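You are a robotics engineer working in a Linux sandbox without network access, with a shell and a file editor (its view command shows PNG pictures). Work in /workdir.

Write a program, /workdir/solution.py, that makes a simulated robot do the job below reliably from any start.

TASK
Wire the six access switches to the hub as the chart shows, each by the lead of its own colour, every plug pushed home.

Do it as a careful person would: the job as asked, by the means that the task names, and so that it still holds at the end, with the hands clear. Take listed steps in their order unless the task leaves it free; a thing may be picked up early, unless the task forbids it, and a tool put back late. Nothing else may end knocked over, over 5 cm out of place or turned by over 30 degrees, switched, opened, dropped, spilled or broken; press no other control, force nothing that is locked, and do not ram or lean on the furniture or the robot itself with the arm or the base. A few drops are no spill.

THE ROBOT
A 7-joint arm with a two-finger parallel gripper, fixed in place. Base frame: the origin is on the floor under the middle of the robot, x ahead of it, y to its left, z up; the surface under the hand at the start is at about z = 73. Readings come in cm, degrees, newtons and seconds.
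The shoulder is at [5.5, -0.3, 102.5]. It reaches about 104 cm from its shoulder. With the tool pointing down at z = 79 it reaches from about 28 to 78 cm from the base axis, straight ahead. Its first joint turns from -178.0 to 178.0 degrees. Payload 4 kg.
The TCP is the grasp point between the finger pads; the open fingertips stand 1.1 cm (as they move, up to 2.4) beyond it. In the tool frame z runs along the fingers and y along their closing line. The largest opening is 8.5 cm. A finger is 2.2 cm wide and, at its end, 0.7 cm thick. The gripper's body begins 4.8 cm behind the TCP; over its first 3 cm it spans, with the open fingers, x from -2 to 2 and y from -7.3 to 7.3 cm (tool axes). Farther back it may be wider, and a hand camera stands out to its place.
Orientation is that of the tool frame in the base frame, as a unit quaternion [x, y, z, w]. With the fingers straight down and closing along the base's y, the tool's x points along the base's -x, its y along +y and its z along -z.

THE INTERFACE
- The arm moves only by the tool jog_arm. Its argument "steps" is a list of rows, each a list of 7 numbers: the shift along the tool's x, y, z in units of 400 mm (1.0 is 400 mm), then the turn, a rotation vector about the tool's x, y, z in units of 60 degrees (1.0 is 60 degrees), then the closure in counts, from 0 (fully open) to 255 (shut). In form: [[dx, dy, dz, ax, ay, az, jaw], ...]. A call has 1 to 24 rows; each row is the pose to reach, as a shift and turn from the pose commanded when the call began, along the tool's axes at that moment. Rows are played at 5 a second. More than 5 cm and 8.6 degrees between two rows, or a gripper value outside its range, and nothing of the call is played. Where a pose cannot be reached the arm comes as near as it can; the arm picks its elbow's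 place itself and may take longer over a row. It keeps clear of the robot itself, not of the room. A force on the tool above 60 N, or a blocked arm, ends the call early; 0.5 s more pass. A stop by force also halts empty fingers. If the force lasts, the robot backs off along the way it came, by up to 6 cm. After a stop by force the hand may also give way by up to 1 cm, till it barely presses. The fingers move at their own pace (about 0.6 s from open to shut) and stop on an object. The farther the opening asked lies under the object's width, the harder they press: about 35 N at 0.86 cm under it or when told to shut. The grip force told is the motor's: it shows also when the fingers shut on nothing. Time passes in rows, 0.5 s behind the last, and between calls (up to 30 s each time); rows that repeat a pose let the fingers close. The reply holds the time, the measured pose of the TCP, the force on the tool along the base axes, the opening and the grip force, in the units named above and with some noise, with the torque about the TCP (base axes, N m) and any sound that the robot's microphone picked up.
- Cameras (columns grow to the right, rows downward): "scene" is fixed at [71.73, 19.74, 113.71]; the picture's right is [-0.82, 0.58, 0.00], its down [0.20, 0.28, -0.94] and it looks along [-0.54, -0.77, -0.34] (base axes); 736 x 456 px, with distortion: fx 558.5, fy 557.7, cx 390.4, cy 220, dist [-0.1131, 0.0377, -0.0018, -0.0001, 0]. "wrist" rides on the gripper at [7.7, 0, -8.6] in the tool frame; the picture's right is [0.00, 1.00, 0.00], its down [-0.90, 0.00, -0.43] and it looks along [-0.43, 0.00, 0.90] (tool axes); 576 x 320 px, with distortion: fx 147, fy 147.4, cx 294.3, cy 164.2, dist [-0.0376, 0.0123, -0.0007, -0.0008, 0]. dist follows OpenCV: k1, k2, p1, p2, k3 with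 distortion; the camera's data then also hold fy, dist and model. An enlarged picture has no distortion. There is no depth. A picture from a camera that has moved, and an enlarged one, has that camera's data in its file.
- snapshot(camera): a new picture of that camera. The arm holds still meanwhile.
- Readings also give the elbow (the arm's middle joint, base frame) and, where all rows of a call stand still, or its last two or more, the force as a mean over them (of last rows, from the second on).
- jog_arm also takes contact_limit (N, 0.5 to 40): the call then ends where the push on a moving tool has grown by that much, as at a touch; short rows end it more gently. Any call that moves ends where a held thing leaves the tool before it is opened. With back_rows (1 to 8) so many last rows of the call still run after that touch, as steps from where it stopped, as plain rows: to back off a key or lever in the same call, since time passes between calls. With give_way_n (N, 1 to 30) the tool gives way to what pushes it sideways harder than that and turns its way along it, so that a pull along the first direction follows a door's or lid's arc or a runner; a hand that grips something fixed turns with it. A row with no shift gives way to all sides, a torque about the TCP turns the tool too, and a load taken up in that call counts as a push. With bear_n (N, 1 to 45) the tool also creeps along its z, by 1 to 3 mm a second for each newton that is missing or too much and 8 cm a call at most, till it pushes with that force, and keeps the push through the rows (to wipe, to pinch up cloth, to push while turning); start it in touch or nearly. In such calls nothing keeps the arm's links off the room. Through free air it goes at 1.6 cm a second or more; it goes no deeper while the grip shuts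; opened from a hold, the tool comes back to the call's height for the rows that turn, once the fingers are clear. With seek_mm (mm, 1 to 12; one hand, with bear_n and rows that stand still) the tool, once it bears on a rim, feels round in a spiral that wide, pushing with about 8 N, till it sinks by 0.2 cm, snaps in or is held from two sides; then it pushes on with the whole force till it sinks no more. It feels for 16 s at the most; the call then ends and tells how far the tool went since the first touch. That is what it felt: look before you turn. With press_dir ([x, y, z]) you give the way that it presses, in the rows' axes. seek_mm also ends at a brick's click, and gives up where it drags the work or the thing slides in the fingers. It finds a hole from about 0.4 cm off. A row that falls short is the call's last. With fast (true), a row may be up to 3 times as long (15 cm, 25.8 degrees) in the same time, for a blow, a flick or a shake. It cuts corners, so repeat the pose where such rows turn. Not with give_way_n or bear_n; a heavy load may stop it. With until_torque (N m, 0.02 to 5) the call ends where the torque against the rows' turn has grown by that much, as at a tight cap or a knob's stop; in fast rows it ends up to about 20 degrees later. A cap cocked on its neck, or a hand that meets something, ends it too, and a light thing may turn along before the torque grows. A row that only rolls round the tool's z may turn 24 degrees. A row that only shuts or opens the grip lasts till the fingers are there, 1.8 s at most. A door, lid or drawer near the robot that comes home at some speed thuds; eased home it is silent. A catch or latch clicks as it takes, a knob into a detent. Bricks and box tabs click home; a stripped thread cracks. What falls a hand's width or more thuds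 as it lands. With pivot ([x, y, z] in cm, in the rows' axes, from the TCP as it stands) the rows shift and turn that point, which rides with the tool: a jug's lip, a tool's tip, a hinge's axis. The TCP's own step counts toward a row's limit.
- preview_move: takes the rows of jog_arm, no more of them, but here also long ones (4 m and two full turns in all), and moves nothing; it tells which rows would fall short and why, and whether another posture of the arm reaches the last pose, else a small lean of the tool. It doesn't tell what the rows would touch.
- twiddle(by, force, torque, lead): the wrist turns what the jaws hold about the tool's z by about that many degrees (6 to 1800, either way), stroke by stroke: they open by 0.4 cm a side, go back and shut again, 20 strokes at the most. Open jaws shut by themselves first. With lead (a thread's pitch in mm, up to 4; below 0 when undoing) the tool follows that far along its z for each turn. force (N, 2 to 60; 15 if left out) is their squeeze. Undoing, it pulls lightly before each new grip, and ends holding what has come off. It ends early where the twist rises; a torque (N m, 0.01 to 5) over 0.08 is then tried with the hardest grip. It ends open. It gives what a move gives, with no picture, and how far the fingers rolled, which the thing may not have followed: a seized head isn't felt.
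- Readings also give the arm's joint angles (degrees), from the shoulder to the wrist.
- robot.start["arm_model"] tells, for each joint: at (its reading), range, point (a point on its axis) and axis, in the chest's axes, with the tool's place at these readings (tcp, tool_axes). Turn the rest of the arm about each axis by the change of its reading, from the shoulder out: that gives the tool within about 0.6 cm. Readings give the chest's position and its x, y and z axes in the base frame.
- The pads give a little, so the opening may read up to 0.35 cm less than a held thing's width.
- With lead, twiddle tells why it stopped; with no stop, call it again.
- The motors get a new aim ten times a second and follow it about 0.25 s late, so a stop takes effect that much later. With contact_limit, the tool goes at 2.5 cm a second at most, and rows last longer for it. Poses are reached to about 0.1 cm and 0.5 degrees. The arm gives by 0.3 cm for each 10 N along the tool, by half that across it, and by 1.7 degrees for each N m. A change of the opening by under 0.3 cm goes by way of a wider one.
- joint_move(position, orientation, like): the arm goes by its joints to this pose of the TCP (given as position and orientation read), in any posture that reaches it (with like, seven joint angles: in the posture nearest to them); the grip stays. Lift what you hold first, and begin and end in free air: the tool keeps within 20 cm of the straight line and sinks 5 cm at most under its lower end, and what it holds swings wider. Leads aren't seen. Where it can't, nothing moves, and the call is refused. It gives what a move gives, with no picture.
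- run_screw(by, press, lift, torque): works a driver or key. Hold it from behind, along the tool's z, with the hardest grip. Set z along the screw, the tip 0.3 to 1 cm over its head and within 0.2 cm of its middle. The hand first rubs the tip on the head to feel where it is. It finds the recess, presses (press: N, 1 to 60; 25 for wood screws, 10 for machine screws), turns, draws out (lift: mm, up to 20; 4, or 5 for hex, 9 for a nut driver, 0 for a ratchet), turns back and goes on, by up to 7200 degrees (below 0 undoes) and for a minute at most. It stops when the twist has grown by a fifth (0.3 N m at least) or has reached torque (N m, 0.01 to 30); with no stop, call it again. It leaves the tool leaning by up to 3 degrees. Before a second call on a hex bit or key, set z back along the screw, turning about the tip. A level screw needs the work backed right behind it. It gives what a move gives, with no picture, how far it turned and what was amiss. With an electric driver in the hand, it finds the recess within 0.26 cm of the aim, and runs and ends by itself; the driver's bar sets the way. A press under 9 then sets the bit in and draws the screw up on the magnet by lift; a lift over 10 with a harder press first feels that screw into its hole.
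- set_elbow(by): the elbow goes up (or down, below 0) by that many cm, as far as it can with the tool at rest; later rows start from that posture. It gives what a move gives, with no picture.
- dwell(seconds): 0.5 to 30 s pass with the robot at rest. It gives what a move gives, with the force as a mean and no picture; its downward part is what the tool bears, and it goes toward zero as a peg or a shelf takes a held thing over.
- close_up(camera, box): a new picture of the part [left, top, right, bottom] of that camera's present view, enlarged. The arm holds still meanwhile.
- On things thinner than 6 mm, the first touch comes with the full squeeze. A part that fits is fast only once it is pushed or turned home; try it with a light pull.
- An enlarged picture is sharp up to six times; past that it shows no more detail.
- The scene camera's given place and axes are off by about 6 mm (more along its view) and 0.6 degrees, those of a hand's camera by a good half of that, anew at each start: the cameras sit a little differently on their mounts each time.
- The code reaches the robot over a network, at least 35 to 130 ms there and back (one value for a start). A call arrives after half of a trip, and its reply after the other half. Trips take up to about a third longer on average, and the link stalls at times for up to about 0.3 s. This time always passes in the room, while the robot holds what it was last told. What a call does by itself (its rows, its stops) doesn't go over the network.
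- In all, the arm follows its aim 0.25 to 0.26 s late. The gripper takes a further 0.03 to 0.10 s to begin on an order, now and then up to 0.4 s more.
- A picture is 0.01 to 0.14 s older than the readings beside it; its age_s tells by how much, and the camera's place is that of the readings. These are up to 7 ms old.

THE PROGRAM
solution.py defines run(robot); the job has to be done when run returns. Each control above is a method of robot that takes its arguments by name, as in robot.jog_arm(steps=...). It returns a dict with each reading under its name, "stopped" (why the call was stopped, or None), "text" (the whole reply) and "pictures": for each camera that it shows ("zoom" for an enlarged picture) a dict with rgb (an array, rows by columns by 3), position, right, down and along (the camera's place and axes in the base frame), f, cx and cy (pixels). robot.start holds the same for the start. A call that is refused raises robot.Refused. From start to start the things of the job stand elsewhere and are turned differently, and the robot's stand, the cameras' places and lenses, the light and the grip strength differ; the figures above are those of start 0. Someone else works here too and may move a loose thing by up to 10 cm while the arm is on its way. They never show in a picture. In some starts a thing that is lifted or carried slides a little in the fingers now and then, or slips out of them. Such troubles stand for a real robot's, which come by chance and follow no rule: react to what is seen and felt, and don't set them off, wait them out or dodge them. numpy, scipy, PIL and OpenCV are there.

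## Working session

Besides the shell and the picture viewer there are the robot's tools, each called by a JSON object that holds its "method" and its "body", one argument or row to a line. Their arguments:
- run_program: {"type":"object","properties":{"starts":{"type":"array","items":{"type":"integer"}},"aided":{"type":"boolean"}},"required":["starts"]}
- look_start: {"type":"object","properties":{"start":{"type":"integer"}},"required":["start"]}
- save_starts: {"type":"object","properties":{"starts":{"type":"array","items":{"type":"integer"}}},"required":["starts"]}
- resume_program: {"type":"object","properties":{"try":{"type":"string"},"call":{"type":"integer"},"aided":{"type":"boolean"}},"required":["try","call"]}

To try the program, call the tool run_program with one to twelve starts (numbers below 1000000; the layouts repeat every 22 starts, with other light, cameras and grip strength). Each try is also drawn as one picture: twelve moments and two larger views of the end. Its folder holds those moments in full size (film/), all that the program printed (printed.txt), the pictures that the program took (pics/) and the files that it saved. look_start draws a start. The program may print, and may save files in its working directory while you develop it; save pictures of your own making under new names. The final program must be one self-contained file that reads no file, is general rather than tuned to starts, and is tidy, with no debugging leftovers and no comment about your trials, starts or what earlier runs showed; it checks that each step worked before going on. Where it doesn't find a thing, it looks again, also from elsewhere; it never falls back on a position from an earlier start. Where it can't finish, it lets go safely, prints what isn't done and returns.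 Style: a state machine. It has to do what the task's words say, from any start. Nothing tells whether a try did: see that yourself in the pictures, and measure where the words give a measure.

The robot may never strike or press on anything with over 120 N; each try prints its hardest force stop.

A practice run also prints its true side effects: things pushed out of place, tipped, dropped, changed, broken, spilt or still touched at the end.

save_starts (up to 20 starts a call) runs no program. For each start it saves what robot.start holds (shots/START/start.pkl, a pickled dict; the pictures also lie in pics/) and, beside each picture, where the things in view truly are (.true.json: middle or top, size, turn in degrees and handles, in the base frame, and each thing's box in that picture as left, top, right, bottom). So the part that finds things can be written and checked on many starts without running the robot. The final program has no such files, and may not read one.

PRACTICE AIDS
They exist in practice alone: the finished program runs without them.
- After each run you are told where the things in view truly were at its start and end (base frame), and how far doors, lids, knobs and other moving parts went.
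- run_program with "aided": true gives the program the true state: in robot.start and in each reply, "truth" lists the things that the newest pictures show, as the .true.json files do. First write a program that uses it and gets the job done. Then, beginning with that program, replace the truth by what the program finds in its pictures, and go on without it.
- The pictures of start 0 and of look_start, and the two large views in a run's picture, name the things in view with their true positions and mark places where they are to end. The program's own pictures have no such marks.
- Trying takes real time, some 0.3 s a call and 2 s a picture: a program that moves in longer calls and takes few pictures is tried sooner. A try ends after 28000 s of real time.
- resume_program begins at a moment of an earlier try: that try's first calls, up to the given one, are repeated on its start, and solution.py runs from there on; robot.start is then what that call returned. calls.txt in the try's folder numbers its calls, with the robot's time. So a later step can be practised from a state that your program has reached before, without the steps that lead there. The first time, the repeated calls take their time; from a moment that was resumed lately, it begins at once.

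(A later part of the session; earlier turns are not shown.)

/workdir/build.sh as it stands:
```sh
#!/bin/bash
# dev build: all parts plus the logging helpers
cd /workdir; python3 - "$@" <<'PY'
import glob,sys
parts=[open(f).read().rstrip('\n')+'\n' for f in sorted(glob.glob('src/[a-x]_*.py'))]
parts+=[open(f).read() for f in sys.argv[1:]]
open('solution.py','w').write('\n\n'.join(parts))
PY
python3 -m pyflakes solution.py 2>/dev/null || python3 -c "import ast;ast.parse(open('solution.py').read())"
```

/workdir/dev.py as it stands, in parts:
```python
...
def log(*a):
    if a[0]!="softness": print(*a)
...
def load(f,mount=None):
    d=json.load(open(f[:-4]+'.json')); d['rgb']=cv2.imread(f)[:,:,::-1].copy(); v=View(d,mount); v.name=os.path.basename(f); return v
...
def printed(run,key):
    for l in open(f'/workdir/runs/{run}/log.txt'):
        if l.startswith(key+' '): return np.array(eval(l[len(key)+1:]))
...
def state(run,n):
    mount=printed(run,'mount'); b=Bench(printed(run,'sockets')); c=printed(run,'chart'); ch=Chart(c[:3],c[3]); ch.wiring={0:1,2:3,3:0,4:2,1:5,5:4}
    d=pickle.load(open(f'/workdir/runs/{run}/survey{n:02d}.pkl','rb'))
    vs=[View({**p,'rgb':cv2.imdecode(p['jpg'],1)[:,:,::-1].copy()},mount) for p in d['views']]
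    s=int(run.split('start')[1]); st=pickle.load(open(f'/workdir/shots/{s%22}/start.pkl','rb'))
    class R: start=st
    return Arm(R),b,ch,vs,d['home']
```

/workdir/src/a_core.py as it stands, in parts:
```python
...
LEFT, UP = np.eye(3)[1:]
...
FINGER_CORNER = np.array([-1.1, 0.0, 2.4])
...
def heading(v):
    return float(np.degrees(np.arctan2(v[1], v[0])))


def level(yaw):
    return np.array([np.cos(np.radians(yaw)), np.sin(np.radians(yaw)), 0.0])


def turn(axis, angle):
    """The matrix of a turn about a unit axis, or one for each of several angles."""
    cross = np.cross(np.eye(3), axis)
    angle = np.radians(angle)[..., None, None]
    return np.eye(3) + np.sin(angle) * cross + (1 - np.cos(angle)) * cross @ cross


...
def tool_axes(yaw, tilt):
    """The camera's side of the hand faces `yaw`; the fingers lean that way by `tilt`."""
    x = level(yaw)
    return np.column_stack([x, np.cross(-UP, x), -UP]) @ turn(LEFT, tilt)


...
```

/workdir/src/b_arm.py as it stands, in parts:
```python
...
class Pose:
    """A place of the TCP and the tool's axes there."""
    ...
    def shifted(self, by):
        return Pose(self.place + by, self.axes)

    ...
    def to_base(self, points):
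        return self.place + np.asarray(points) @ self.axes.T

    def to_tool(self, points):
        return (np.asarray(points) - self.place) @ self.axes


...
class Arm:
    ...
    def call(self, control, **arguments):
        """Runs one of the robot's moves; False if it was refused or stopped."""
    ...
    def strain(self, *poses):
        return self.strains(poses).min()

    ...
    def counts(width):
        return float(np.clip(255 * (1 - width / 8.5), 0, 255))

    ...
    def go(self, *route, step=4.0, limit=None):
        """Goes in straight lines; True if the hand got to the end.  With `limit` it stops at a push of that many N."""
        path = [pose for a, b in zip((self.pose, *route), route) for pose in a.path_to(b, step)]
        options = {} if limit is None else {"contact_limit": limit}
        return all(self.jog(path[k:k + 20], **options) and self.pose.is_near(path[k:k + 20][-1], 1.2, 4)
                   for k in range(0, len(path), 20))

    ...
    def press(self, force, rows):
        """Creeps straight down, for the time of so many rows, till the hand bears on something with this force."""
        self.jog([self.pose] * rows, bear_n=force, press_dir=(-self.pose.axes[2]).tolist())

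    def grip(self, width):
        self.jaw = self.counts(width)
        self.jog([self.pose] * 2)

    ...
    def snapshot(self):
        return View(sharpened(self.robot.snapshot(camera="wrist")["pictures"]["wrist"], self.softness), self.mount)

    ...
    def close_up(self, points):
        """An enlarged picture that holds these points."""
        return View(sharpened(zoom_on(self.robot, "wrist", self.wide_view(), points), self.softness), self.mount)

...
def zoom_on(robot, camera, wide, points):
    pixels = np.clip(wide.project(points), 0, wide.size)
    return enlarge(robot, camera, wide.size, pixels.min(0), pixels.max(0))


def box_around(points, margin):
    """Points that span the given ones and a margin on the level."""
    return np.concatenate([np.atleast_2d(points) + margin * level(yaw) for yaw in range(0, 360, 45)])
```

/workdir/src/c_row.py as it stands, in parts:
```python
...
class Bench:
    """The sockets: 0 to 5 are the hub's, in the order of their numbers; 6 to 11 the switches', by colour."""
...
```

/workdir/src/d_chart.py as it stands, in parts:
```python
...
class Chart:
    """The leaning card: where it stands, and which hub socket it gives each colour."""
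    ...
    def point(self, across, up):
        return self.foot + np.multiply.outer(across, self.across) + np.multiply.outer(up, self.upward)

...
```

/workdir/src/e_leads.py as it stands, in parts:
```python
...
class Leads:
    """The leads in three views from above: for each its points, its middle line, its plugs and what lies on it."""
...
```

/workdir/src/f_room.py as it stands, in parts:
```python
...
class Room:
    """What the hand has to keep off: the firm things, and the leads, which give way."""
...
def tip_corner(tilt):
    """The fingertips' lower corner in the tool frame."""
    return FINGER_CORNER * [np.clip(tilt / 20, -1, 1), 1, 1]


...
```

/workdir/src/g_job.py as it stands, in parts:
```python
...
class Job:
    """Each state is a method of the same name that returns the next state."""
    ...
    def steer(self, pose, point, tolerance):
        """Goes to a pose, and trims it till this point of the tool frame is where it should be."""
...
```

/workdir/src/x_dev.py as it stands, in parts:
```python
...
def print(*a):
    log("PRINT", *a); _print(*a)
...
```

View /workdir/v/a.png

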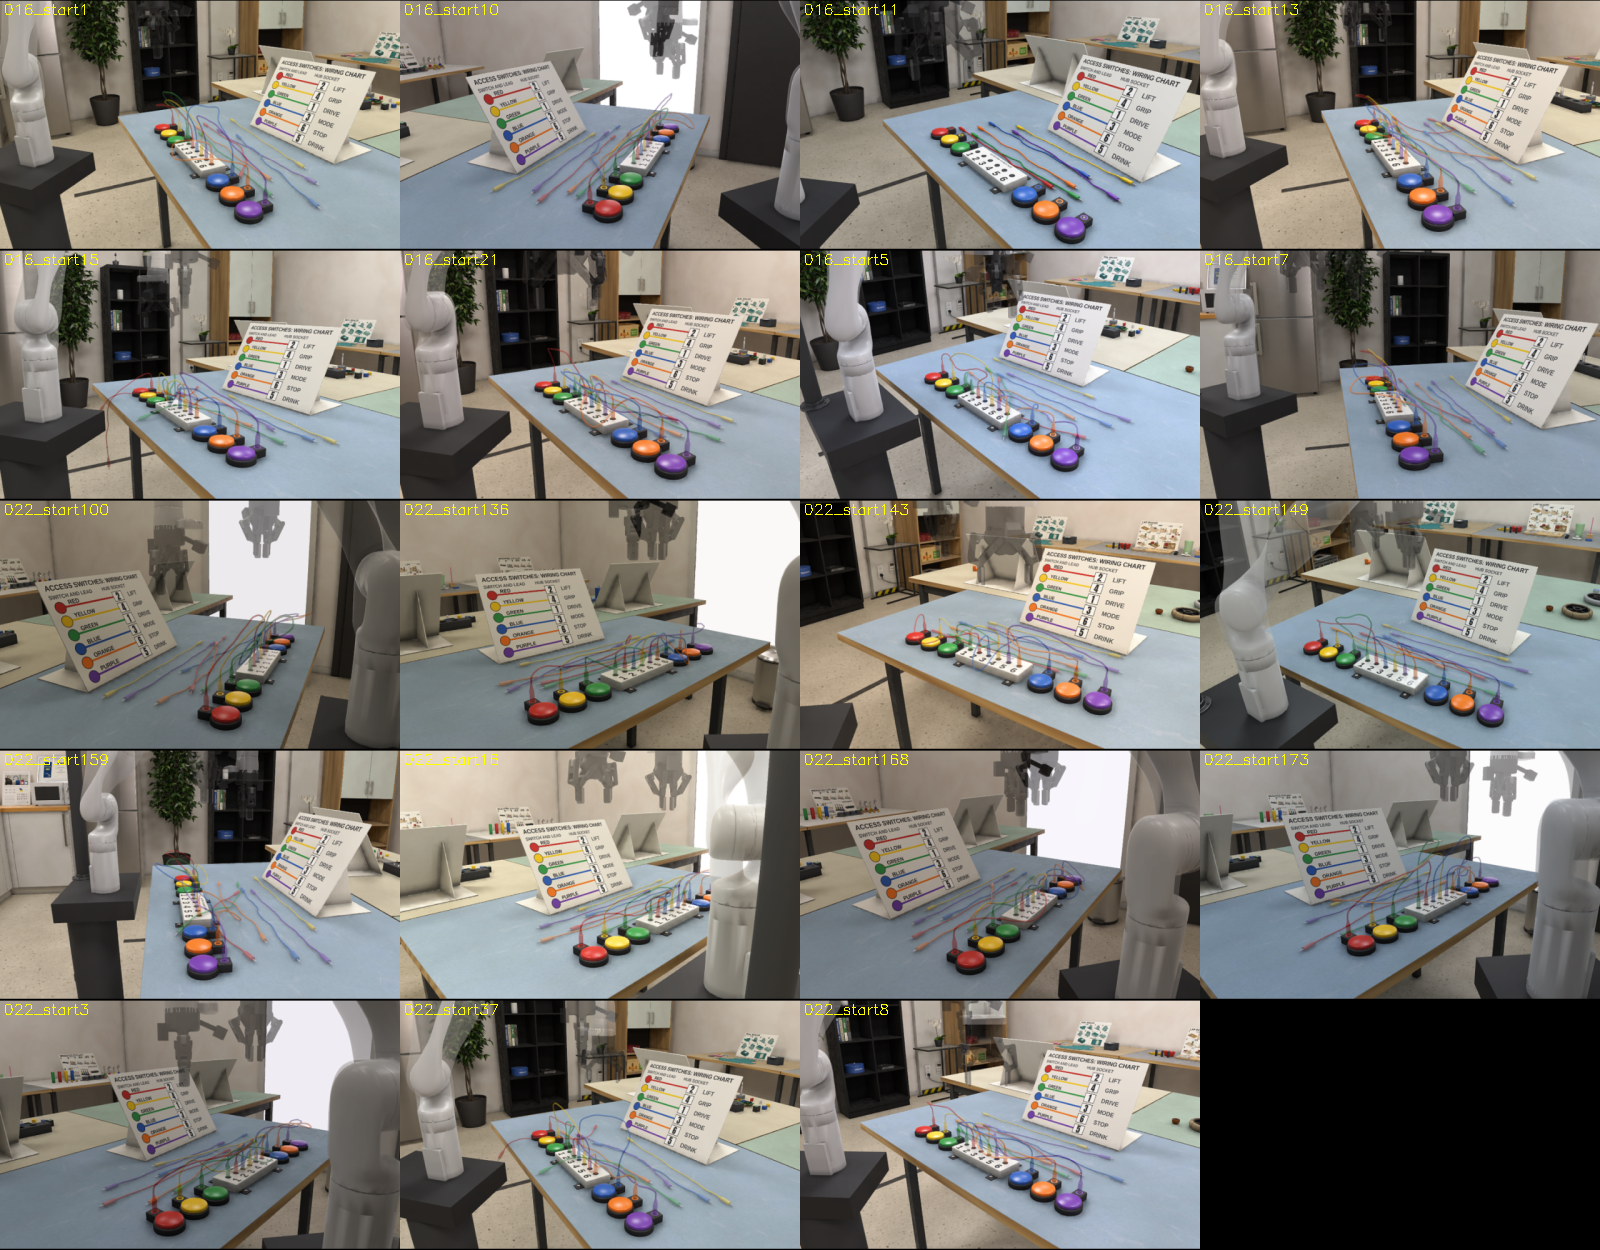

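```bash
cd /workdir && cat > e4.py <<'E'
def peek(job, tag):
    ch = job.chart
    z = zoom_on(job.robot, "scene", job.scene, [ch.point(x, 0) + y * ch.forward + h * UP for x in (0, 38) for y in (-8, 8) for h in (-1, 6)])
    cv2.imwrite(f"p_{tag}.png", z["rgb"][:, :, ::-1])
def rank(self, colour): return 0 if colour == 2 else 50
Job.rank = rank
Job.chart_behind = None
Chart.is_behind = lambda self, point: (point - self.foot) @ self.forward < 2 and (point - self.foot) @ self.across > 10
def lift(self, grasp):
    arm, ch = self.arm, self.chart
    log("GRASPED", arm.pose.place, arm.pose.axes.tolist(), arm.joints)
    peek(self, "00")
    start = arm.pose
    tip = start.to_base(tip_corner(0))
    for k in range(1, 8):
        t = tip + 2 * k * ch.across + 0.8 * UP
        axes = turn(level(heading(t - arm.shoulder) - 90), min(4 * k, 25)) @ start.axes
        pose = Pose(t - axes @ tip_corner(0), axes)
        ok = arm.go(pose, step=0.5)
        arm.call(arm.robot.dwell, seconds=1.0)
        log("pull", k, ok, arm.strain(pose), arm.force, arm.force @ ch.across, arm.force @ ch.forward, arm.width)
        peek(self, f"{k:02d}")
    for k in range(8, 12):
        ok = arm.go(arm.pose.shifted(2 * ch.forward), step=0.5)
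        arm.call(arm.robot.dwell, seconds=1.0)
        log("pull", k, ok, arm.force, arm.force @ ch.across, arm.force @ ch.forward, arm.width)
        peek(self, f"{k:02d}")
    raise SystemExit
Job.lift = lift
def run(robot):
    try: Job(robot).run()
    except SystemExit: pass
E
./build.sh e4.py; python3 t12.py 023_start24:15 023_start24:1; python3 - <<'E'
from dev import *
for run,n in (('023_start24',15),('023_start128',13)):
    arm,b,ch,vs,home=state(run,n); L=Leads(vs,b,ch)
    f=lambda p:np.c_[(p-ch.foot)@ch.across,(p-ch.foot)@ch.forward,p[:,2]-b.table_z].round(1).tolist()
    print(run,f(L.lines[2])); print([ (f(np.array([p.tail,p.face])),np.linalg.norm((p.middle-arm.shoulder)[:2]).round()) for p in L.plugs[2]])
E
```

```text
== 023_start24:15 leads 0.9 {'orange': ['red'], 'blue': ['green'], 'purple': ['red', 'orange']}
astray [] [8, 5, 42, 6, 9, 24]
  rank yellow 22.1 set()
  move yellow 2.5 PICK (array([24.1, 29.8,  0.5]), 4, 0) None
  move yellow 3 PINCH False (1.3, 4.55, 16.6)
chosen PINCH yellow [ 3.2 26.8  2.6] to None cost 4.55 tilt 25
2.0
route 0.03 4 [-60.  61.  11.  51.  15.  60. -75.]
virtual [25.4  14.    0.55] lay 0.3 (array([ 4.04, 14.  ,  2.79]), 0.0)
== 023_start24:1 leads 1.3 {'red': ['blue', 'purple'], 'orange': ['yellow', 'green', 'blue'], 'yellow': ['blue'], 'green': ['blue'], 'purple': ['blue']}
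astray [] [40, 42, 41, 40, 39, 41]
  rank blue 20.0 set()
  move blue 0.0 PICK (array([30.9,  7.3,  0.5]), 9, 0) (2.5, 0.13, -2.3)
  rank purple 24.1 {4}
  rank yellow 25.1 {4}
  rank green 25.3 {4}
  rank red 26.5 {4, 5}
  rank orange 28.9 {2, 3, 4}
chosen PICK blue [29.1  7.1  2.4] to 10 cost 0.13 tilt 50
0.1
route 0.04 5 [-102.   56.  -24.   87.  105.   44. -119.]
berth 0.08 50
     [29.  7. 15.] [-102.   52.  -25.   88.  104.   45. -119.] -82 53
     [26.  7. 16.] [-97.  51. -24.  85.  90.  51. -87.] -71 50
     [23.  7. 17.] [-92.  50. -23.  80.  78.  58. -52.] -48 47
     [21.  7. 17.] [-87.  51. -19.  74.  68.  66. -14.] -5 45
     [18.  6. 16.] [-81.  54. -15.  69.  62.  74.  24.] 34 46
     [15.  6. 15.] [-78.  56. -11.  63.  51.  78.  56.] 49 42
     [15.  6.  9.] [-79.  61. -11.  63.  51.  76.  56.] 50 40
023_start24 [[31.2, -2.9, 0.7], [30.4, -2.7, 0.7], [29.5, -2.6, 0.7], [28.7, -2.4, 0.6], [27.9, -2.3, 0.7], [27.1, -2.2, 0.6], [25.8, -1.8, 0.7], [25.0, -1.6, 0.6], [24.1, -1.4, 0.6], [22.9, -1.2, 0.6], [21.7, -0.9, 0.7], [18.8, 0.3, 0.5], [17.3, 0.8, 0.4], [16.3, 1.0, 0.4], [15.2, 1.5, 0.4], [13.9, 1.9, 0.4], [13.0, 2.2, 0.4], [12.2, 2.4, 0.4], [11.4, 2.6, 0.4], [10.6, 2.7, 0.4], [9.3, 3.0, 0.4], [8.4, 3.0, 0.4], [7.6, 3.0, 0.4], [6.7, 3.0, 0.4], [5.1, 3.2, 0.4], [4.3, 3.2, 0.4], [3.3, 3.3, 0.4], [2.2, 3.6, 0.4], [1.2, 3.7, 0.4], [-0.0, 3.9, 0.4], [-1.6, 4.2, 0.4], [-2.6, 4.4, 0.4], [-4.1, 4.8, 0.3], [-5.0, 5.0, 0.3], [-6.6, 5.3, 0.4], [-8.3, 5.5, 0.5], [-9.6, 5.7, 0.5], [-11.0, 5.9, 0.6], [-12.6, 6.3, 0.8], [-13.7, 6.7, 0.8], [-14.6, 6.8, 0.8], [-15.5, 7.0, 0.7]]
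[([[-12.3, 6.1, 0.4], [-15.9, 7.0, 0.6]], np.float64(63.0)), ([[28.3, -2.3, 0.5], [32.0, -3.0, 0.6]], np.float64(86.0))]
023_start128 [[-19.6, 6.0, 0.7], [-18.4, 5.9, 0.8], [-17.3, 5.7, 0.8], [-16.2, 5.4, 0.6], [-14.9, 5.1, 0.4], [-13.2, 4.9, 0.4], [-12.0, 4.7, 0.4], [-10.8, 4.6, 0.3], [-9.4, 4.4, 0.3], [-8.5, 4.2, 0.3], [-7.2, 4.0, 0.3], [-5.5, 3.7, 0.4], [-4.2, 3.6, 0.3], [-3.0, 3.5, 0.3], [-1.2, 3.2, 0.4], [0.6, 3.1, 0.4], [1.8, 3.0, 0.3], [3.0, 2.9, 0.4], [4.8, 2.9, 0.4], [6.1, 2.7, 0.4], [7.1, 2.5, 0.4], [8.4, 2.2, 0.4], [9.5, 1.9, 0.4], [10.7, 1.4, 0.4], [11.9, 0.9, 0.4], [13.7, 0.4, 0.5], [14.7, -0.1, 0.3]]
[([[24.2, -2.3, 0.3], [27.9, -2.2, 0.3]], np.float64(76.0)), ([[-16.7, 5.3, 0.1], [-20.3, 6.0, 0.4]], np.float64(55.0))]
```

{"method": "run_program", "body": {
  "starts": [18]
}}

```text
start 18: the program ran to its end; ended at 140 s after 128 calls; force stops 0; side effects: sw yellow lead b is still touched; picture: runs/024_start18/film.png
truly, at the start (base frame, cm): red lead middle [51.0, -10.1, 73.3]; red plug middle [51.9, 13.2, 73.5], turned 161.0 degrees; red plug middle [50.4, -33.4, 73.5], turned 132.0 degrees; yellow lead middle [62.6, -24.9, 73.4]; yellow plug middle [60.6, -1.7, 73.5], turned 6.0 degrees; yellow plug middle [65.0, -47.8, 73.6], turned 178.0 degrees; green lead middle [43.1, -24.2, 73.3]; green plug middle [41.8, -0.9, 73.5], turned 16.0 degrees; green plug middle [44.4, -47.5, 73.5], turned 165.0 degrees; blue lead middle [57.0, -29.8, 73.3]; blue plug middle [52.4, -7.2, 73.5], turned 135.0 degrees; blue plug middle [59.4, -52.5, 73.5], turned -9.0 degrees; orange lead middle [47.5, -14.5, 73.3]; orange plug middle [47.8, 8.9, 73.5], turned 38.0 degrees; orange plug middle [47.2, -37.8, 73.5], turned 173.0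 degrees; purple lead middle [58.5, -21.4, 73.4]
truly, at the end (base frame, cm): red lead middle [51.0, -10.1, 73.3]; red plug middle [51.9, 13.2, 73.5], turned 157.0 degrees; red plug middle [50.4, -33.4, 73.5], turned 128.0 degrees; yellow lead middle [59.0, -38.6, 73.4]; yellow plug middle [60.8, -15.4, 73.5], turned -1.0 degrees; yellow plug middle [55.7, -61.1, 74.3], turned 160.0 degrees; green lead middle [43.1, -24.2, 73.3]; green plug middle [41.8, -0.9, 73.5], turned 16.0 degrees; green plug middle [44.4, -47.5, 73.5], turned 165.0 degrees; blue lead middle [56.4, -29.7, 73.3]; blue plug middle [52.3, -6.9, 73.6], turned 9.0 degrees; blue plug middle [57.1, -52.8, 73.5], turned 176.0 degrees; orange lead middle [47.5, -14.5, 73.3]; orange plug middle [47.8, 8.9, 73.5], turned 38.0 degrees; orange plug middle [47.2, -37.8, 73.5], turned 173.0 degrees; purple lead middle [58.3, -21.4, 73.4]
```

```bash
cd /workdir && grep -E "^(pull|GRASP|chosen|down)" runs/024_start18/log.txt | cut -c1-200; cat > pm.py <<'E'
import cv2,glob,sys,numpy as np,os
fs=sorted(glob.glob(f'/workdir/runs/{sys.argv[1]}/p_*.png')); cols=int(sys.argv[2]) if len(sys.argv)>2 else 3
ims=[]
for f in fs:
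    m=cv2.imread(f); w=1560//cols; m=cv2.resize(m,(w,w*m.shape[0]//m.shape[1]),interpolation=cv2.INTER_AREA); cv2.putText(m,os.path.basename(f)[2:-4],(3,16),0,0.6,(0,255,255),2); ims.append(m)
h=max(m.shape[0] for m in ims); ims=[np.pad(m,((0,h-m.shape[0]),(0,0),(0,0))) for m in ims]
while len(ims)%cols: ims.append(ims[0]*0)
cv2.imwrite('/workdir/v/a.png',np.vstack([np.hstack(ims[i:i+cols]) for i in range(0,len(ims),cols)]))
E
python3 pm.py 024_start18; tail -42 runs/024_start18/calls.txt | head -12
```

```text
chosen PICK yellow [25.3 29.5  2.7] to None cost 1.87 tilt 13
down [-0.13 -0.05  0.03] w 2.35 2.3 [-1.1  0.6  2. ] False
GRASPED [ 64.45 -47.28  75.68] [[-0.13153843310385055, -0.9753743205184692, 0.1770383446875809], [-0.9839541953769783, 0.10674591162169415, -0.1429666106197431], [0.12054784119438894, -0.1930032259450
pull 1 True 0.29949278405758745 [ 0.04  1.03 -0.02] -1.0301229528996354 0.03669743736742052 1.09
pull 2 True 0.19701382510868745 [ 0.26  1.01 -0.27] -1.02653664364141 -0.18418067016228554 1.09
pull 3 True 0.10986541717438089 [ 0.18  0.87 -0.16] -0.8809757152204933 -0.11481197320724151 1.09
pull 4 True 0.03687418682049931 [ 0.14  0.86 -0.19] -0.8680291565531084 -0.07566626311441066 1.09
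pull 5 True 0.0 [ 0.19  0.59 -0.01] -0.6024943829553682 -0.14560397833586203 1.09
pull 6 True 0.0 [0.23 0.97 0.24] -0.9844166924717066 -0.1572379584676213 1.09
pull 7 True 0.006613288610022188 [0.18 0.53 0.13] -0.5419169171430765 -0.14009302236065865 1.09
pull 8 True [0.63 0.14 0.02] -0.18645674322791517 -0.6178461644332183 1.09
pull 9 True [ 0.65 -0.29 -0.15] 0.2408657926256757 -0.6697638911906232 1.09
pull 10 True [ 0.88  0.42 -0.04] -0.4842706424927122 -0.8463344166579165 1.09
pull 11 True [0.57 0.07 0.07] -0.11218915847902043 -0.5632171807746718 1.09
87 98.5 s close_up
88 99.2 s jog_arm
89 99.3 s close_up
90 101.4 s jog_arm
91 102.3 s jog_arm
92 103.1 s jog_arm
93 104.7 s jog_arm
94 105.9 s jog_arm
95 106.0 s close_up
96 107.7 s jog_arm
97 109.2 s dwell
98 109.3 s close_up
```

View /workdir/v/a.png

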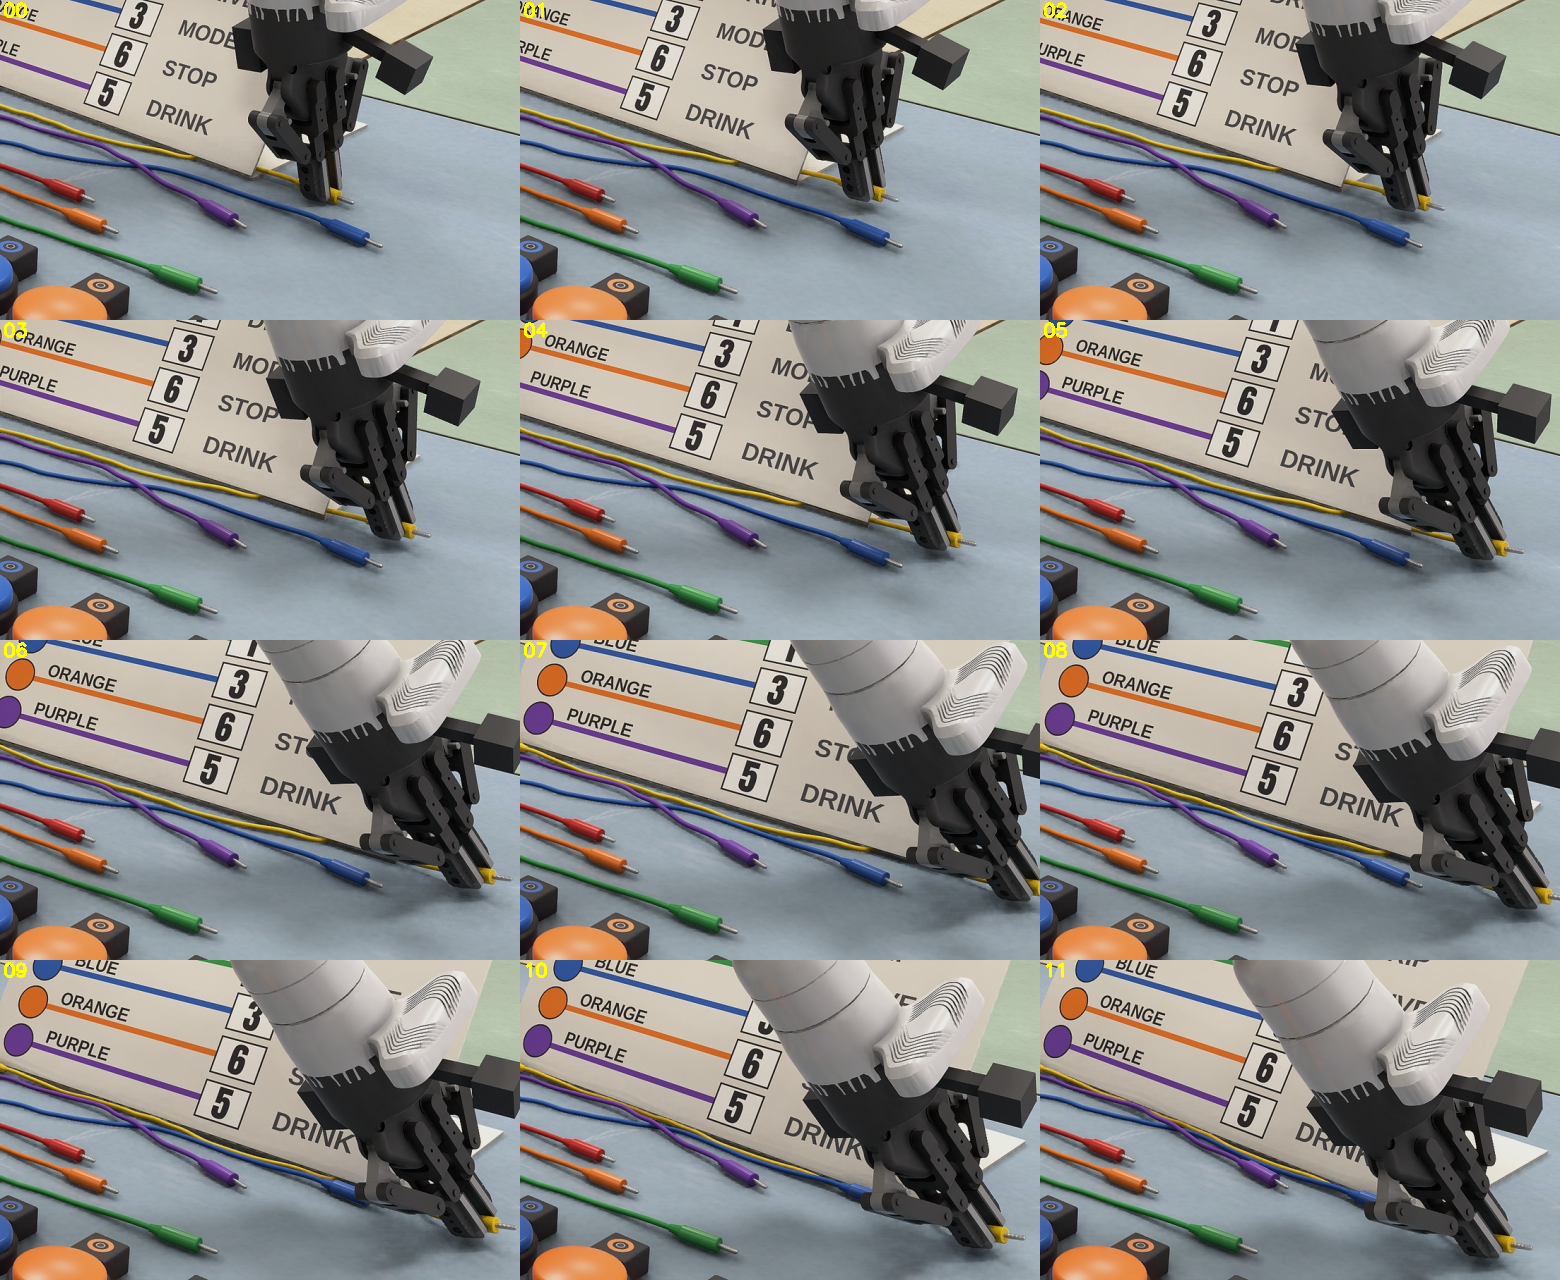

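```bash
cd /workdir && cat > mkres.py <<'E'
"""mkres.py RUN -> res.py: resumed(robot) gives a Job with that run's bench, chart and mount"""
from dev import *
run=sys.argv[1]; c=printed(run,'chart')
open('/workdir/res.py','w').write(f'''
class Proxy:
    def __init__(self, robot):
        self._robot = robot
        a, b = robot.snapshot(camera="scene"), robot.snapshot(camera="wrist")
        self.start = {{**b, "pictures": {{**a["pictures"], **b["pictures"]}}, "arm_model": {{"point": [[{pickle.load(open('/workdir/shots/%d/start.pkl'%(int(run.split('start')[1])%22),'rb'))['arm_model']['point'][0][0]}]]}}}}
    def __getattr__(self, name): return getattr(self._robot, name)
def resumed(robot):
    job = Job(Proxy(robot))
    job.arm.mount = np.array({printed(run,'mount').tolist()})
    job.bench = Bench({printed(run,'sockets').tolist()})
    job.chart = Chart({c[:3].tolist()}, {c[3]}); job.chart.wiring = {{0:1,2:3,3:0,4:2,1:5,5:4}}
    job.room = Room(job.bench, job.chart, set(), [np.zeros((1, 3))] * 6)
    log("sockets", job.bench.sockets.tolist()); log("mount", job.arm.mount.tolist()); log("chart", {c.tolist()})
    return job
def peek(job, tag):
    ch = job.chart
    z = zoom_on(job.robot, "scene", job.scene, [ch.point(x, 0) + y * ch.forward + h * UP for x in (8, 32) for y in (-5, 5) for h in (-1, 4)])
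    cv2.imwrite(f"p_{{tag}}.png", z["rgb"][:, :, ::-1])
''')
E
python3 mkres.py 024_start18; cat > e5.py <<'E'
def run(robot):
    job = resumed(robot); arm, ch = job.arm, job.chart; arm.jaw = 255
    tz = job.bench.table_z
    base = turn(ch.across, 28) @ tool_axes(heading(ch.across), 0)
    log("z", base[:, 2] @ ch.forward)
    tip0 = arm.pose.to_base(tip_corner(0))
    a0, f0 = (tip0 - ch.foot) @ ch.across, (tip0 - ch.foot) @ ch.forward
    log(a0, f0)
    for k, angle in enumerate(range(0, 221, 20)):
        a = max(a0 - max(angle - 30, 0) * 0.03, 23.0)
        t = ch.foot + a * ch.across + min(f0 + angle * 0.008, -1.2) * ch.forward; t[2] = tz + (1.0 if angle else 0.8)
        axes = base @ turn(UP, -angle)
        pose = Pose(t - axes @ tip_corner(0), axes)
        ok = arm.go(pose, step=0.5)
        arm.call(arm.robot.dwell, seconds=0.6)
        log("wind", angle, ok, round(arm.strain(pose), 2), arm.force, np.array(arm.reply["torque"]) @ arm.pose.axes, arm.width, arm.joints.round())
        peek(job, f"{k:02d}")
E
./build.sh res.py e5.py
```

```text
(no output)
```

{"method": "resume_program", "body": {
  "try": "024_start18",
  "call": 94
}}

```text
start 18: the program crashed; ended at 106 s after 2 calls; force stops 0; side effects: sw yellow lead b is still touched; picture: runs/025_start18/film.png
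truly, at the start (base frame, cm): red lead middle [51.0, -10.1, 73.3]; red plug middle [51.9, 13.2, 73.5], turned 161.0 degrees; red plug middle [50.4, -33.4, 73.5], turned 132.0 degrees; yellow lead middle [62.6, -24.9, 73.4]; yellow plug middle [60.6, -1.7, 73.5], turned 6.0 degrees; yellow plug middle [65.0, -47.8, 73.6], turned 178.0 degrees; green lead middle [43.1, -24.2, 73.3]; green plug middle [41.8, -0.9, 73.5], turned 16.0 degrees; green plug middle [44.4, -47.5, 73.5], turned 165.0 degrees; blue lead middle [57.0, -29.8, 73.3]; blue plug middle [52.4, -7.2, 73.5], turned 135.0 degrees; blue plug middle [59.4, -52.5, 73.5], turned -9.0 degrees; orange lead middle [47.5, -14.5, 73.3]; orange plug middle [47.8, 8.9, 73.5], turned 38.0 degrees; orange plug middle [47.2, -37.8, 73.5], turned 173.0 degrees; purple lead middle [58.5, -21.4, 73.4]
truly, at the end (base frame, cm): red lead middle [51.0, -10.1, 73.3]; red plug middle [51.9, 13.2, 73.5], turned 161.0 degrees; red plug middle [50.4, -33.4, 73.5], turned 132.0 degrees; yellow lead middle [62.6, -24.9, 73.4]; yellow plug middle [60.6, -1.7, 73.6], turned 6.0 degrees; yellow plug middle [64.8, -47.8, 73.6], turned 176.0 degrees; green lead middle [43.1, -24.2, 73.3]; green plug middle [41.8, -0.9, 73.5], turned 16.0 degrees; green plug middle [44.4, -47.5, 73.5], turned 165.0 degrees; blue lead middle [57.0, -29.8, 73.3]; blue plug middle [52.4, -7.2, 73.5], turned 135.0 degrees; blue plug middle [59.4, -52.5, 73.5], turned -9.0 degrees; orange lead middle [47.5, -14.5, 73.3]; orange plug middle [47.8, 8.9, 73.5], turned 38.0 degrees; orange plug middle [47.2, -37.8, 73.5], turned 173.0 degrees; purple lead middle [58.5, -21.4, 73.4]
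Traceback (most recent call last):
  File "solution.py", line 2078, in run
    job = resumed(robot); arm, ch = job.arm, job.chart; arm.jaw = 255
  File "solution.py", line 2064, in resumed
    job = Job(Proxy(robot))
  File "solution.py", line 1408, in __init__
    self.robot, self.arm = robot, Arm(robot)
                                  ~~~^^^^^^^
  File "solution.py", line 286, in __init__
    self.shoulder = np.array(robot.start["chest position"]) + [robot.start["arm_model"]["point"][0][0], 0, 0]
                             ~~~~~~~~~~~^^^^^^^^^^^^^^^^^^
KeyError: 'chest position'
```

```bash
cd /workdir && sed -i 's/self.start = {{\*\*b, /self.start = {{"chest position": [0, 0, 102.48], **robot.start, **b, /' mkres.py && python3 mkres.py 024_start18 && ./build.sh res.py e5.py
```

```text
(no output)
```

{"method": "resume_program", "body": {
  "try": "024_start18",
  "call": 94
}}

```text
start 18: the program ran to its end; ended at 136 s after 38 calls; force stops 0; side effects: sw yellow lead b is still touched; sw yellow lead is still touched; picture: runs/026_start18/film.png
truly, at the start (base frame, cm): red lead middle [51.0, -10.1, 73.3]; red plug middle [51.9, 13.2, 73.5], turned 161.0 degrees; red plug middle [50.4, -33.4, 73.5], turned 132.0 degrees; yellow lead middle [62.6, -24.9, 73.4]; yellow plug middle [60.6, -1.7, 73.5], turned 6.0 degrees; yellow plug middle [65.0, -47.8, 73.6], turned 178.0 degrees; green lead middle [43.1, -24.2, 73.3]; green plug middle [41.8, -0.9, 73.5], turned 16.0 degrees; green plug middle [44.4, -47.5, 73.5], turned 165.0 degrees; blue lead middle [57.0, -29.8, 73.3]; blue plug middle [52.4, -7.2, 73.5], turned 135.0 degrees; blue plug middle [59.4, -52.5, 73.5], turned -9.0 degrees; orange lead middle [47.5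, -14.5, 73.3]; orange plug middle [47.8, 8.9, 73.5], turned 38.0 degrees; orange plug middle [47.2, -37.8, 73.5], turned 173.0 degrees; purple lead middle [58.5, -21.4, 73.4]
truly, at the end (base frame, cm): red lead middle [51.0, -10.1, 73.3]; red plug middle [51.9, 13.2, 73.5], turned 161.0 degrees; red plug middle [50.4, -33.4, 73.5], turned 132.0 degrees; yellow lead middle [61.0, -28.5, 73.5]; yellow plug middle [60.5, -5.4, 73.6], turned -2.0 degrees; yellow plug middle [64.2, -44.0, 74.2], turned 125.0 degrees; green lead middle [43.1, -24.2, 73.3]; green plug middle [41.8, -0.9, 73.5], turned 16.0 degrees; green plug middle [44.4, -47.5, 73.5], turned 165.0 degrees; blue lead middle [56.9, -29.9, 73.3]; blue plug middle [52.4, -7.2, 73.6], turned 10.0 degrees; blue plug middle [59.4, -52.6, 73.6], turned -3.0 degrees; orange lead middle [47.5, -14.5, 73.3]; orange plug middle [47.8, 8.9, 73.5], turned 38.0 degrees; orange plug middle [47.2, -37.8, 73.5], turned 173.0 degrees; purple lead middle [58.4, -21.4, 73.4]
```

```bash
cd /workdir && tail -n +5 runs/026_start18/log.txt | cut -c1-200; python3 pm.py 026_start18
```

```text
z -0.4694715627858908
26.40539468074452 -1.9252199254423112
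wind 0 True 0.0 [ 0.14 -0.04 -0.38] [ 0.03  -0.007 -0.008] 1.09 [-49.  64.  -4.  61. -25.  37. -29.]
wind 20 True 0.0 [ 0.45  0.59 -0.38] [-0.001  0.033  0.04 ] 1.09 [-51.  64.  -9.  61. -19.  37. -12.]
wind 40 True 0.0 [ 0.61  0.41 -0.39] [0.002 0.013 0.018] 1.09 [-53.  64. -13.  63. -14.  34.   5.]
wind 60 True 0.0 [0.94 0.8  0.34] [0.017 0.011 0.05 ] 1.09 [-54.  64. -17.  64.  -7.  34.  20.]
wind 80 True 0.0 [0.85 0.64 0.48] [0.013 0.057 0.047] 1.09 [-56.  64. -21.  65.  -0.  32.  36.]
wind 100 True 0.0 [ 0.82 -0.49  1.9 ] [0.058 0.024 0.078] 1.09 [-58.  64. -26.  67.   6.  31.  51.]
wind 120 True 0.0 [ 0.27 -0.81  4.9 ] [0.267 0.048 0.169] 1.09 [-59.  65. -30.  67.  13.  32.  66.]
wind 140 True 0.0 [0.47 0.78 1.88] [0.112 0.07  0.077] 1.09 [-60.  65. -33.  69.  20.  31.  80.]
wind 160 True 0.0 [0.28 0.12 0.23] [0.083 0.078 0.1  ] 1.09 [-62.  66. -38.  69.  27.  31.  96.]
wind 180 True 0.0 [ 0.4  -0.39  0.58] [0.045 0.237 0.296] 1.09 [-64.  68. -42.  68.  33.  34. 112.]
wind 200 True 0.0 [-0.58 -0.63  0.49] [-0.04   0.157  0.143] 1.09 [-65.  69. -45.  69.  40.  34. 128.]
wind 220 True 0.0 [0.34 2.08 3.11] [-0.067  0.093  0.061] 1.09 [-66.  71. -50.  68.  45.  37. 146.]
```

View /workdir/v/a.png

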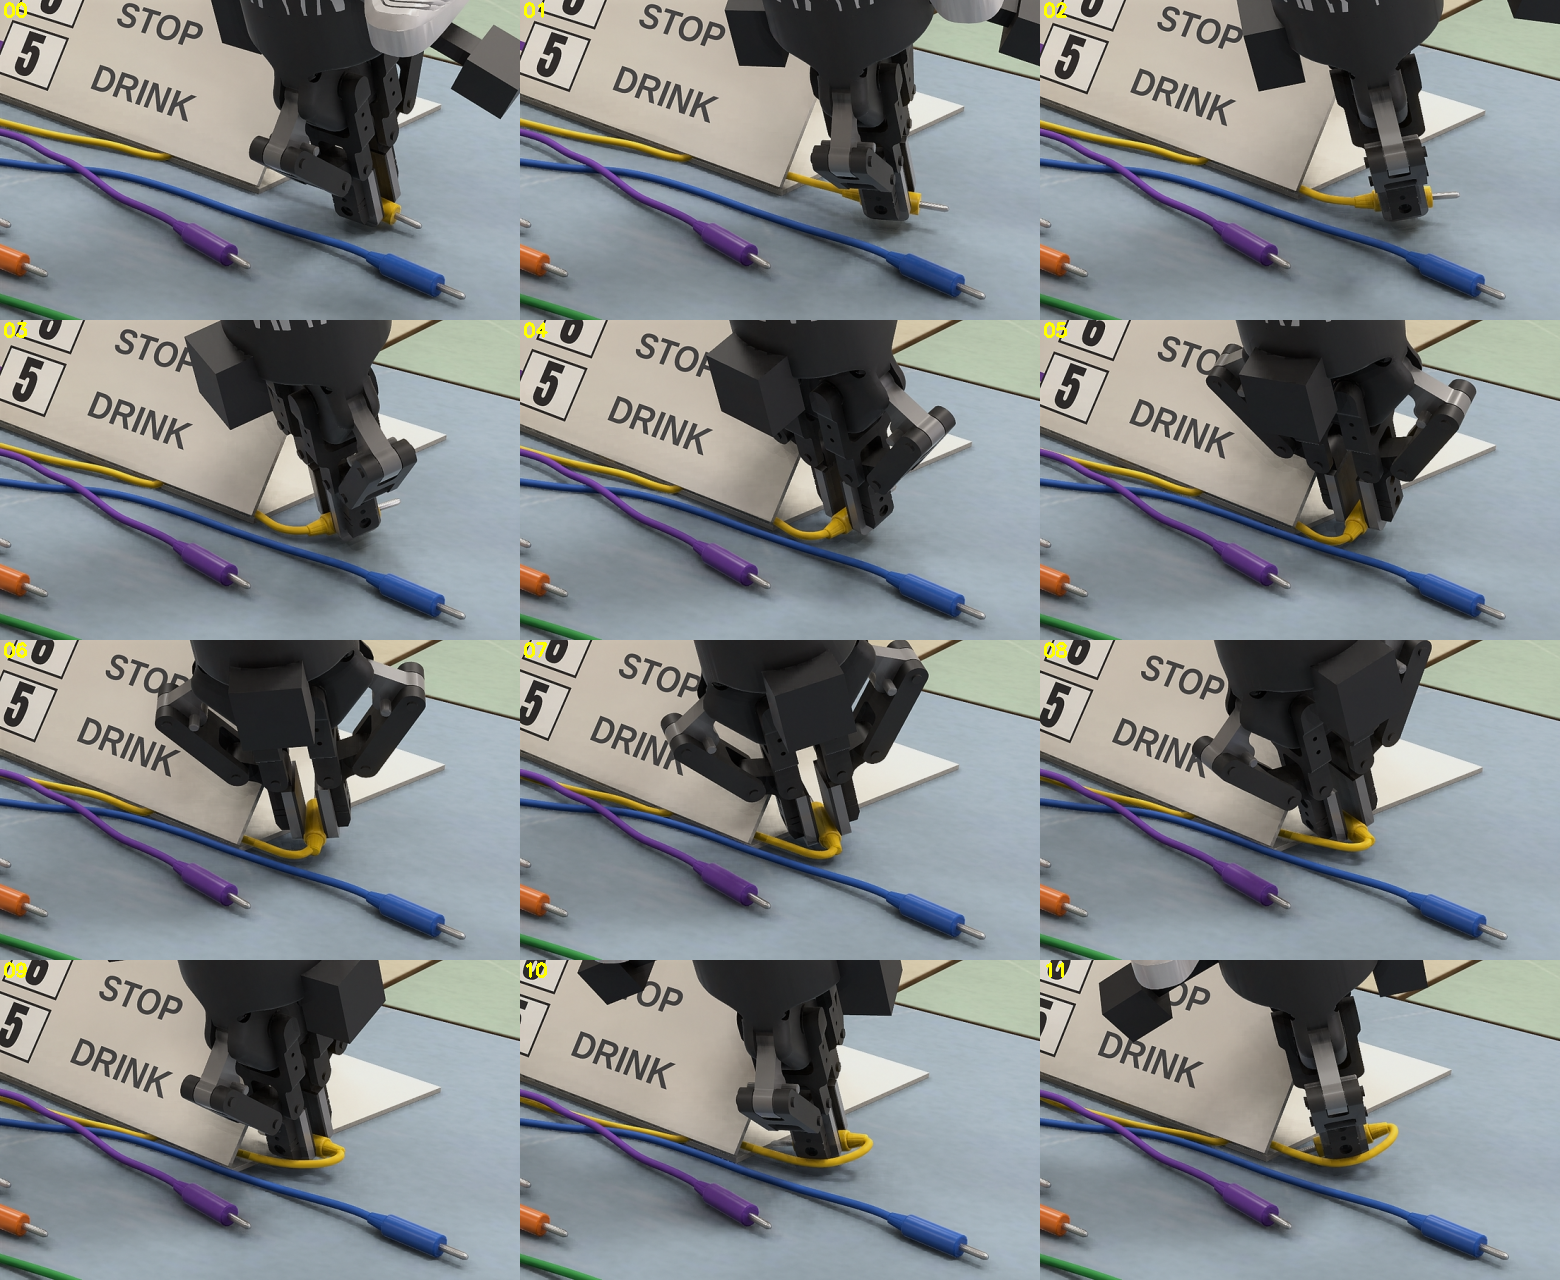

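```bash
cd /workdir && cat > e6.py <<'E'
def run(robot):
    job = resumed(robot); arm, ch = job.arm, job.chart; arm.jaw = 255
    tz = job.bench.table_z
    arm.grip(2.3); arm.go(arm.pose.shifted(5 * UP), step=1); arm.grip(0.9)
    def pose_for(a, f, h, w, roll, tilt=24):
        axes = turn(-ch.forward, roll) @ tool_axes(heading(-ch.forward), tilt)
        t = ch.foot + a * ch.across + f * ch.forward; t[2] = tz + h
        side = np.sign(axes[:, 1] @ ch.across)
        return Pose(t - axes @ np.array([-0.65, side * (w / 2 + 0.35), 2.4]), axes)
    p = pose_for(23.7, -1.9, 0.9, 0.9, 14)
    log("roll check", p.axes[:, 2] @ ch.across, p.axes[2, 1] * np.sign(p.axes[:, 1] @ ch.across), arm.strain(p))
    arm.go(p.shifted(5 * UP + 2 * ch.across), p.shifted(1.2 * UP), step=1)
    v = arm.close_up(box_around([p.to_base(FINGER_CORNER)], 4)); cv2.imwrite("p_00w.png", v.rgb[:, :, ::-1])
    job.steer(p, FINGER_CORNER, 0.08)
    peek(job, "00")
    arm.press(20, 10)
    def where():
        side = np.sign(arm.pose.axes[:, 1] @ ch.across)
        t = arm.pose.to_base([-0.65, side * (arm.width / 2 + 0.35), 2.4]) - ch.foot
        return np.round([t @ ch.across, t @ ch.forward, t[2] + ch.foot[2] - tz], 2)
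    log("pressed", where(), arm.force, arm.width)
    peek(job, "01")
    y = arm.pose.axes[:, 1] * np.sign(arm.pose.axes[:, 1] @ ch.across)
    for k in range(2, 10):
        w0 = arm.width; w1 = min(w0 + 1.0, 8.5)
        rows = []
        for s in np.arange(1, 7) / 6:
            w = w0 + s * (w1 - w0); pose = arm.pose.shifted(-y * (w - w0) / 2); arm.jaw = arm.counts(w)
            rows.append([*(arm.pose.to_tool(pose.place) / 40).tolist(), 0, 0, 0, arm.jaw])
        ok = arm.call(robot.jog_arm, steps=rows, bear_n=20, press_dir=(-arm.pose.axes[2]).tolist())
        log("spread", k, ok, where(), round(arm.force @ ch.across, 1), round(arm.force @ ch.forward, 1), arm.force[2], arm.width, arm.reply["grasp_force"])
        peek(job, f"{k:02d}")
    arm.go(arm.pose.shifted(6 * UP + 1 * ch.across + 3 * ch.forward), step=1)
    peek(job, "10")
E
./build.sh res.py e6.py
```

```text
(no output)
```

{"method": "resume_program", "body": {
  "try": "024_start18",
  "call": 94
}}

```text
start 18: the program ran to its end; ended at 241 s after 30 calls; force stops 0; side effects: none; picture: runs/027_start18/film.png
truly, at the start (base frame, cm): red lead middle [51.0, -10.1, 73.3]; red plug middle [51.9, 13.2, 73.5], turned 161.0 degrees; red plug middle [50.4, -33.4, 73.5], turned 132.0 degrees; yellow lead middle [62.6, -24.9, 73.4]; yellow plug middle [60.6, -1.7, 73.5], turned 6.0 degrees; yellow plug middle [65.0, -47.8, 73.6], turned 178.0 degrees; green lead middle [43.1, -24.2, 73.3]; green plug middle [41.8, -0.9, 73.5], turned 16.0 degrees; green plug middle [44.4, -47.5, 73.5], turned 165.0 degrees; blue lead middle [57.0, -29.8, 73.3]; blue plug middle [52.4, -7.2, 73.5], turned 135.0 degrees; blue plug middle [59.4, -52.5, 73.5], turned -9.0 degrees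; orange lead middle [47.5, -14.5, 73.3]; orange plug middle [47.8, 8.9, 73.5], turned 38.0 degrees; orange plug middle [47.2, -37.8, 73.5], turned 173.0 degrees; purple lead middle [58.5, -21.4, 73.4]
truly, at the end (base frame, cm): red lead middle [51.0, -10.1, 73.3]; red plug middle [51.9, 13.2, 73.5], turned 161.0 degrees; red plug middle [50.4, -33.4, 73.5], turned 132.0 degrees; yellow lead middle [62.3, -23.5, 73.4]; yellow plug middle [60.6, -1.1, 73.6], turned 0.0 degrees; yellow plug middle [70.7, -44.0, 73.6], turned -166.0 degrees; green lead middle [43.1, -24.2, 73.3]; green plug middle [41.8, -0.9, 73.5], turned 16.0 degrees; green plug middle [44.4, -47.5, 73.5], turned 165.0 degrees; blue lead middle [57.0, -29.8, 73.3]; blue plug middle [52.4, -7.2, 73.5], turned 60.0 degrees; blue plug middle [59.4, -52.5, 73.5], turned -8.0 degrees; orange lead middle [47.5, -14.5, 73.3]; orange plug middle [47.8, 8.9, 73.5], turned 38.0 degrees; orange plug middle [47.2, -37.8, 73.5], turned 173.0 degrees; purple lead middle [58.2, -21.3, 73.4]
```

```bash
cd /workdir && tail -n +5 runs/027_start18/log.txt | cut -c1-200; python3 pm.py 027_start18; cat runs/027_start18/calls.txt | tail -22
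```

```text
roll check -0.22100664882936397 -0.24192189559966776 0.4059564678120137
pressed [24.25 -2.05 -0.13] [-2.91 -0.09 13.53] 1.03
spread 2 True [24.51 -2.19 -0.45] 1.5 1.8 17.1 2.38 2.2
spread 3 True [24.44 -2.39 -0.99] 0.2 0.7 20.0 3.77 4.7
spread 4 True [24.44 -2.43 -2.01] -3.4 2.1 19.3 5.42 6.8
spread 5 True [24.74 -2.49 -2.72] -4.0 0.1 19.2 6.9 0.0
spread 6 True [24.96 -2.54 -3.21] -4.5 -0.9 20.6 8.39 4.6
spread 7 True [25.07 -2.55 -3.26] -3.6 -0.3 20.5 8.58 0.0
spread 8 True [25.05 -2.55 -3.26] -3.8 -1.1 20.4 8.58 0.1
spread 9 True [25.05 -2.55 -3.26] -5.7 0.5 22.2 8.58 0.0
103 115.8 s jog_arm
104 115.9 s close_up
105 118.5 s jog_arm
106 118.6 s close_up
107 120.5 s jog_arm
108 120.5 s close_up
109 146.3 s jog_arm
110 146.4 s close_up
111 177.0 s jog_arm
112 177.1 s close_up
113 207.7 s jog_arm
114 207.8 s close_up
115 233.6 s jog_arm
116 233.7 s close_up
117 235.5 s jog_arm
118 235.6 s close_up
119 237.4 s jog_arm
120 237.4 s close_up
121 239.2 s jog_arm
122 239.3 s close_up
123 241.3 s jog_arm
124 241.4 s close_up
```

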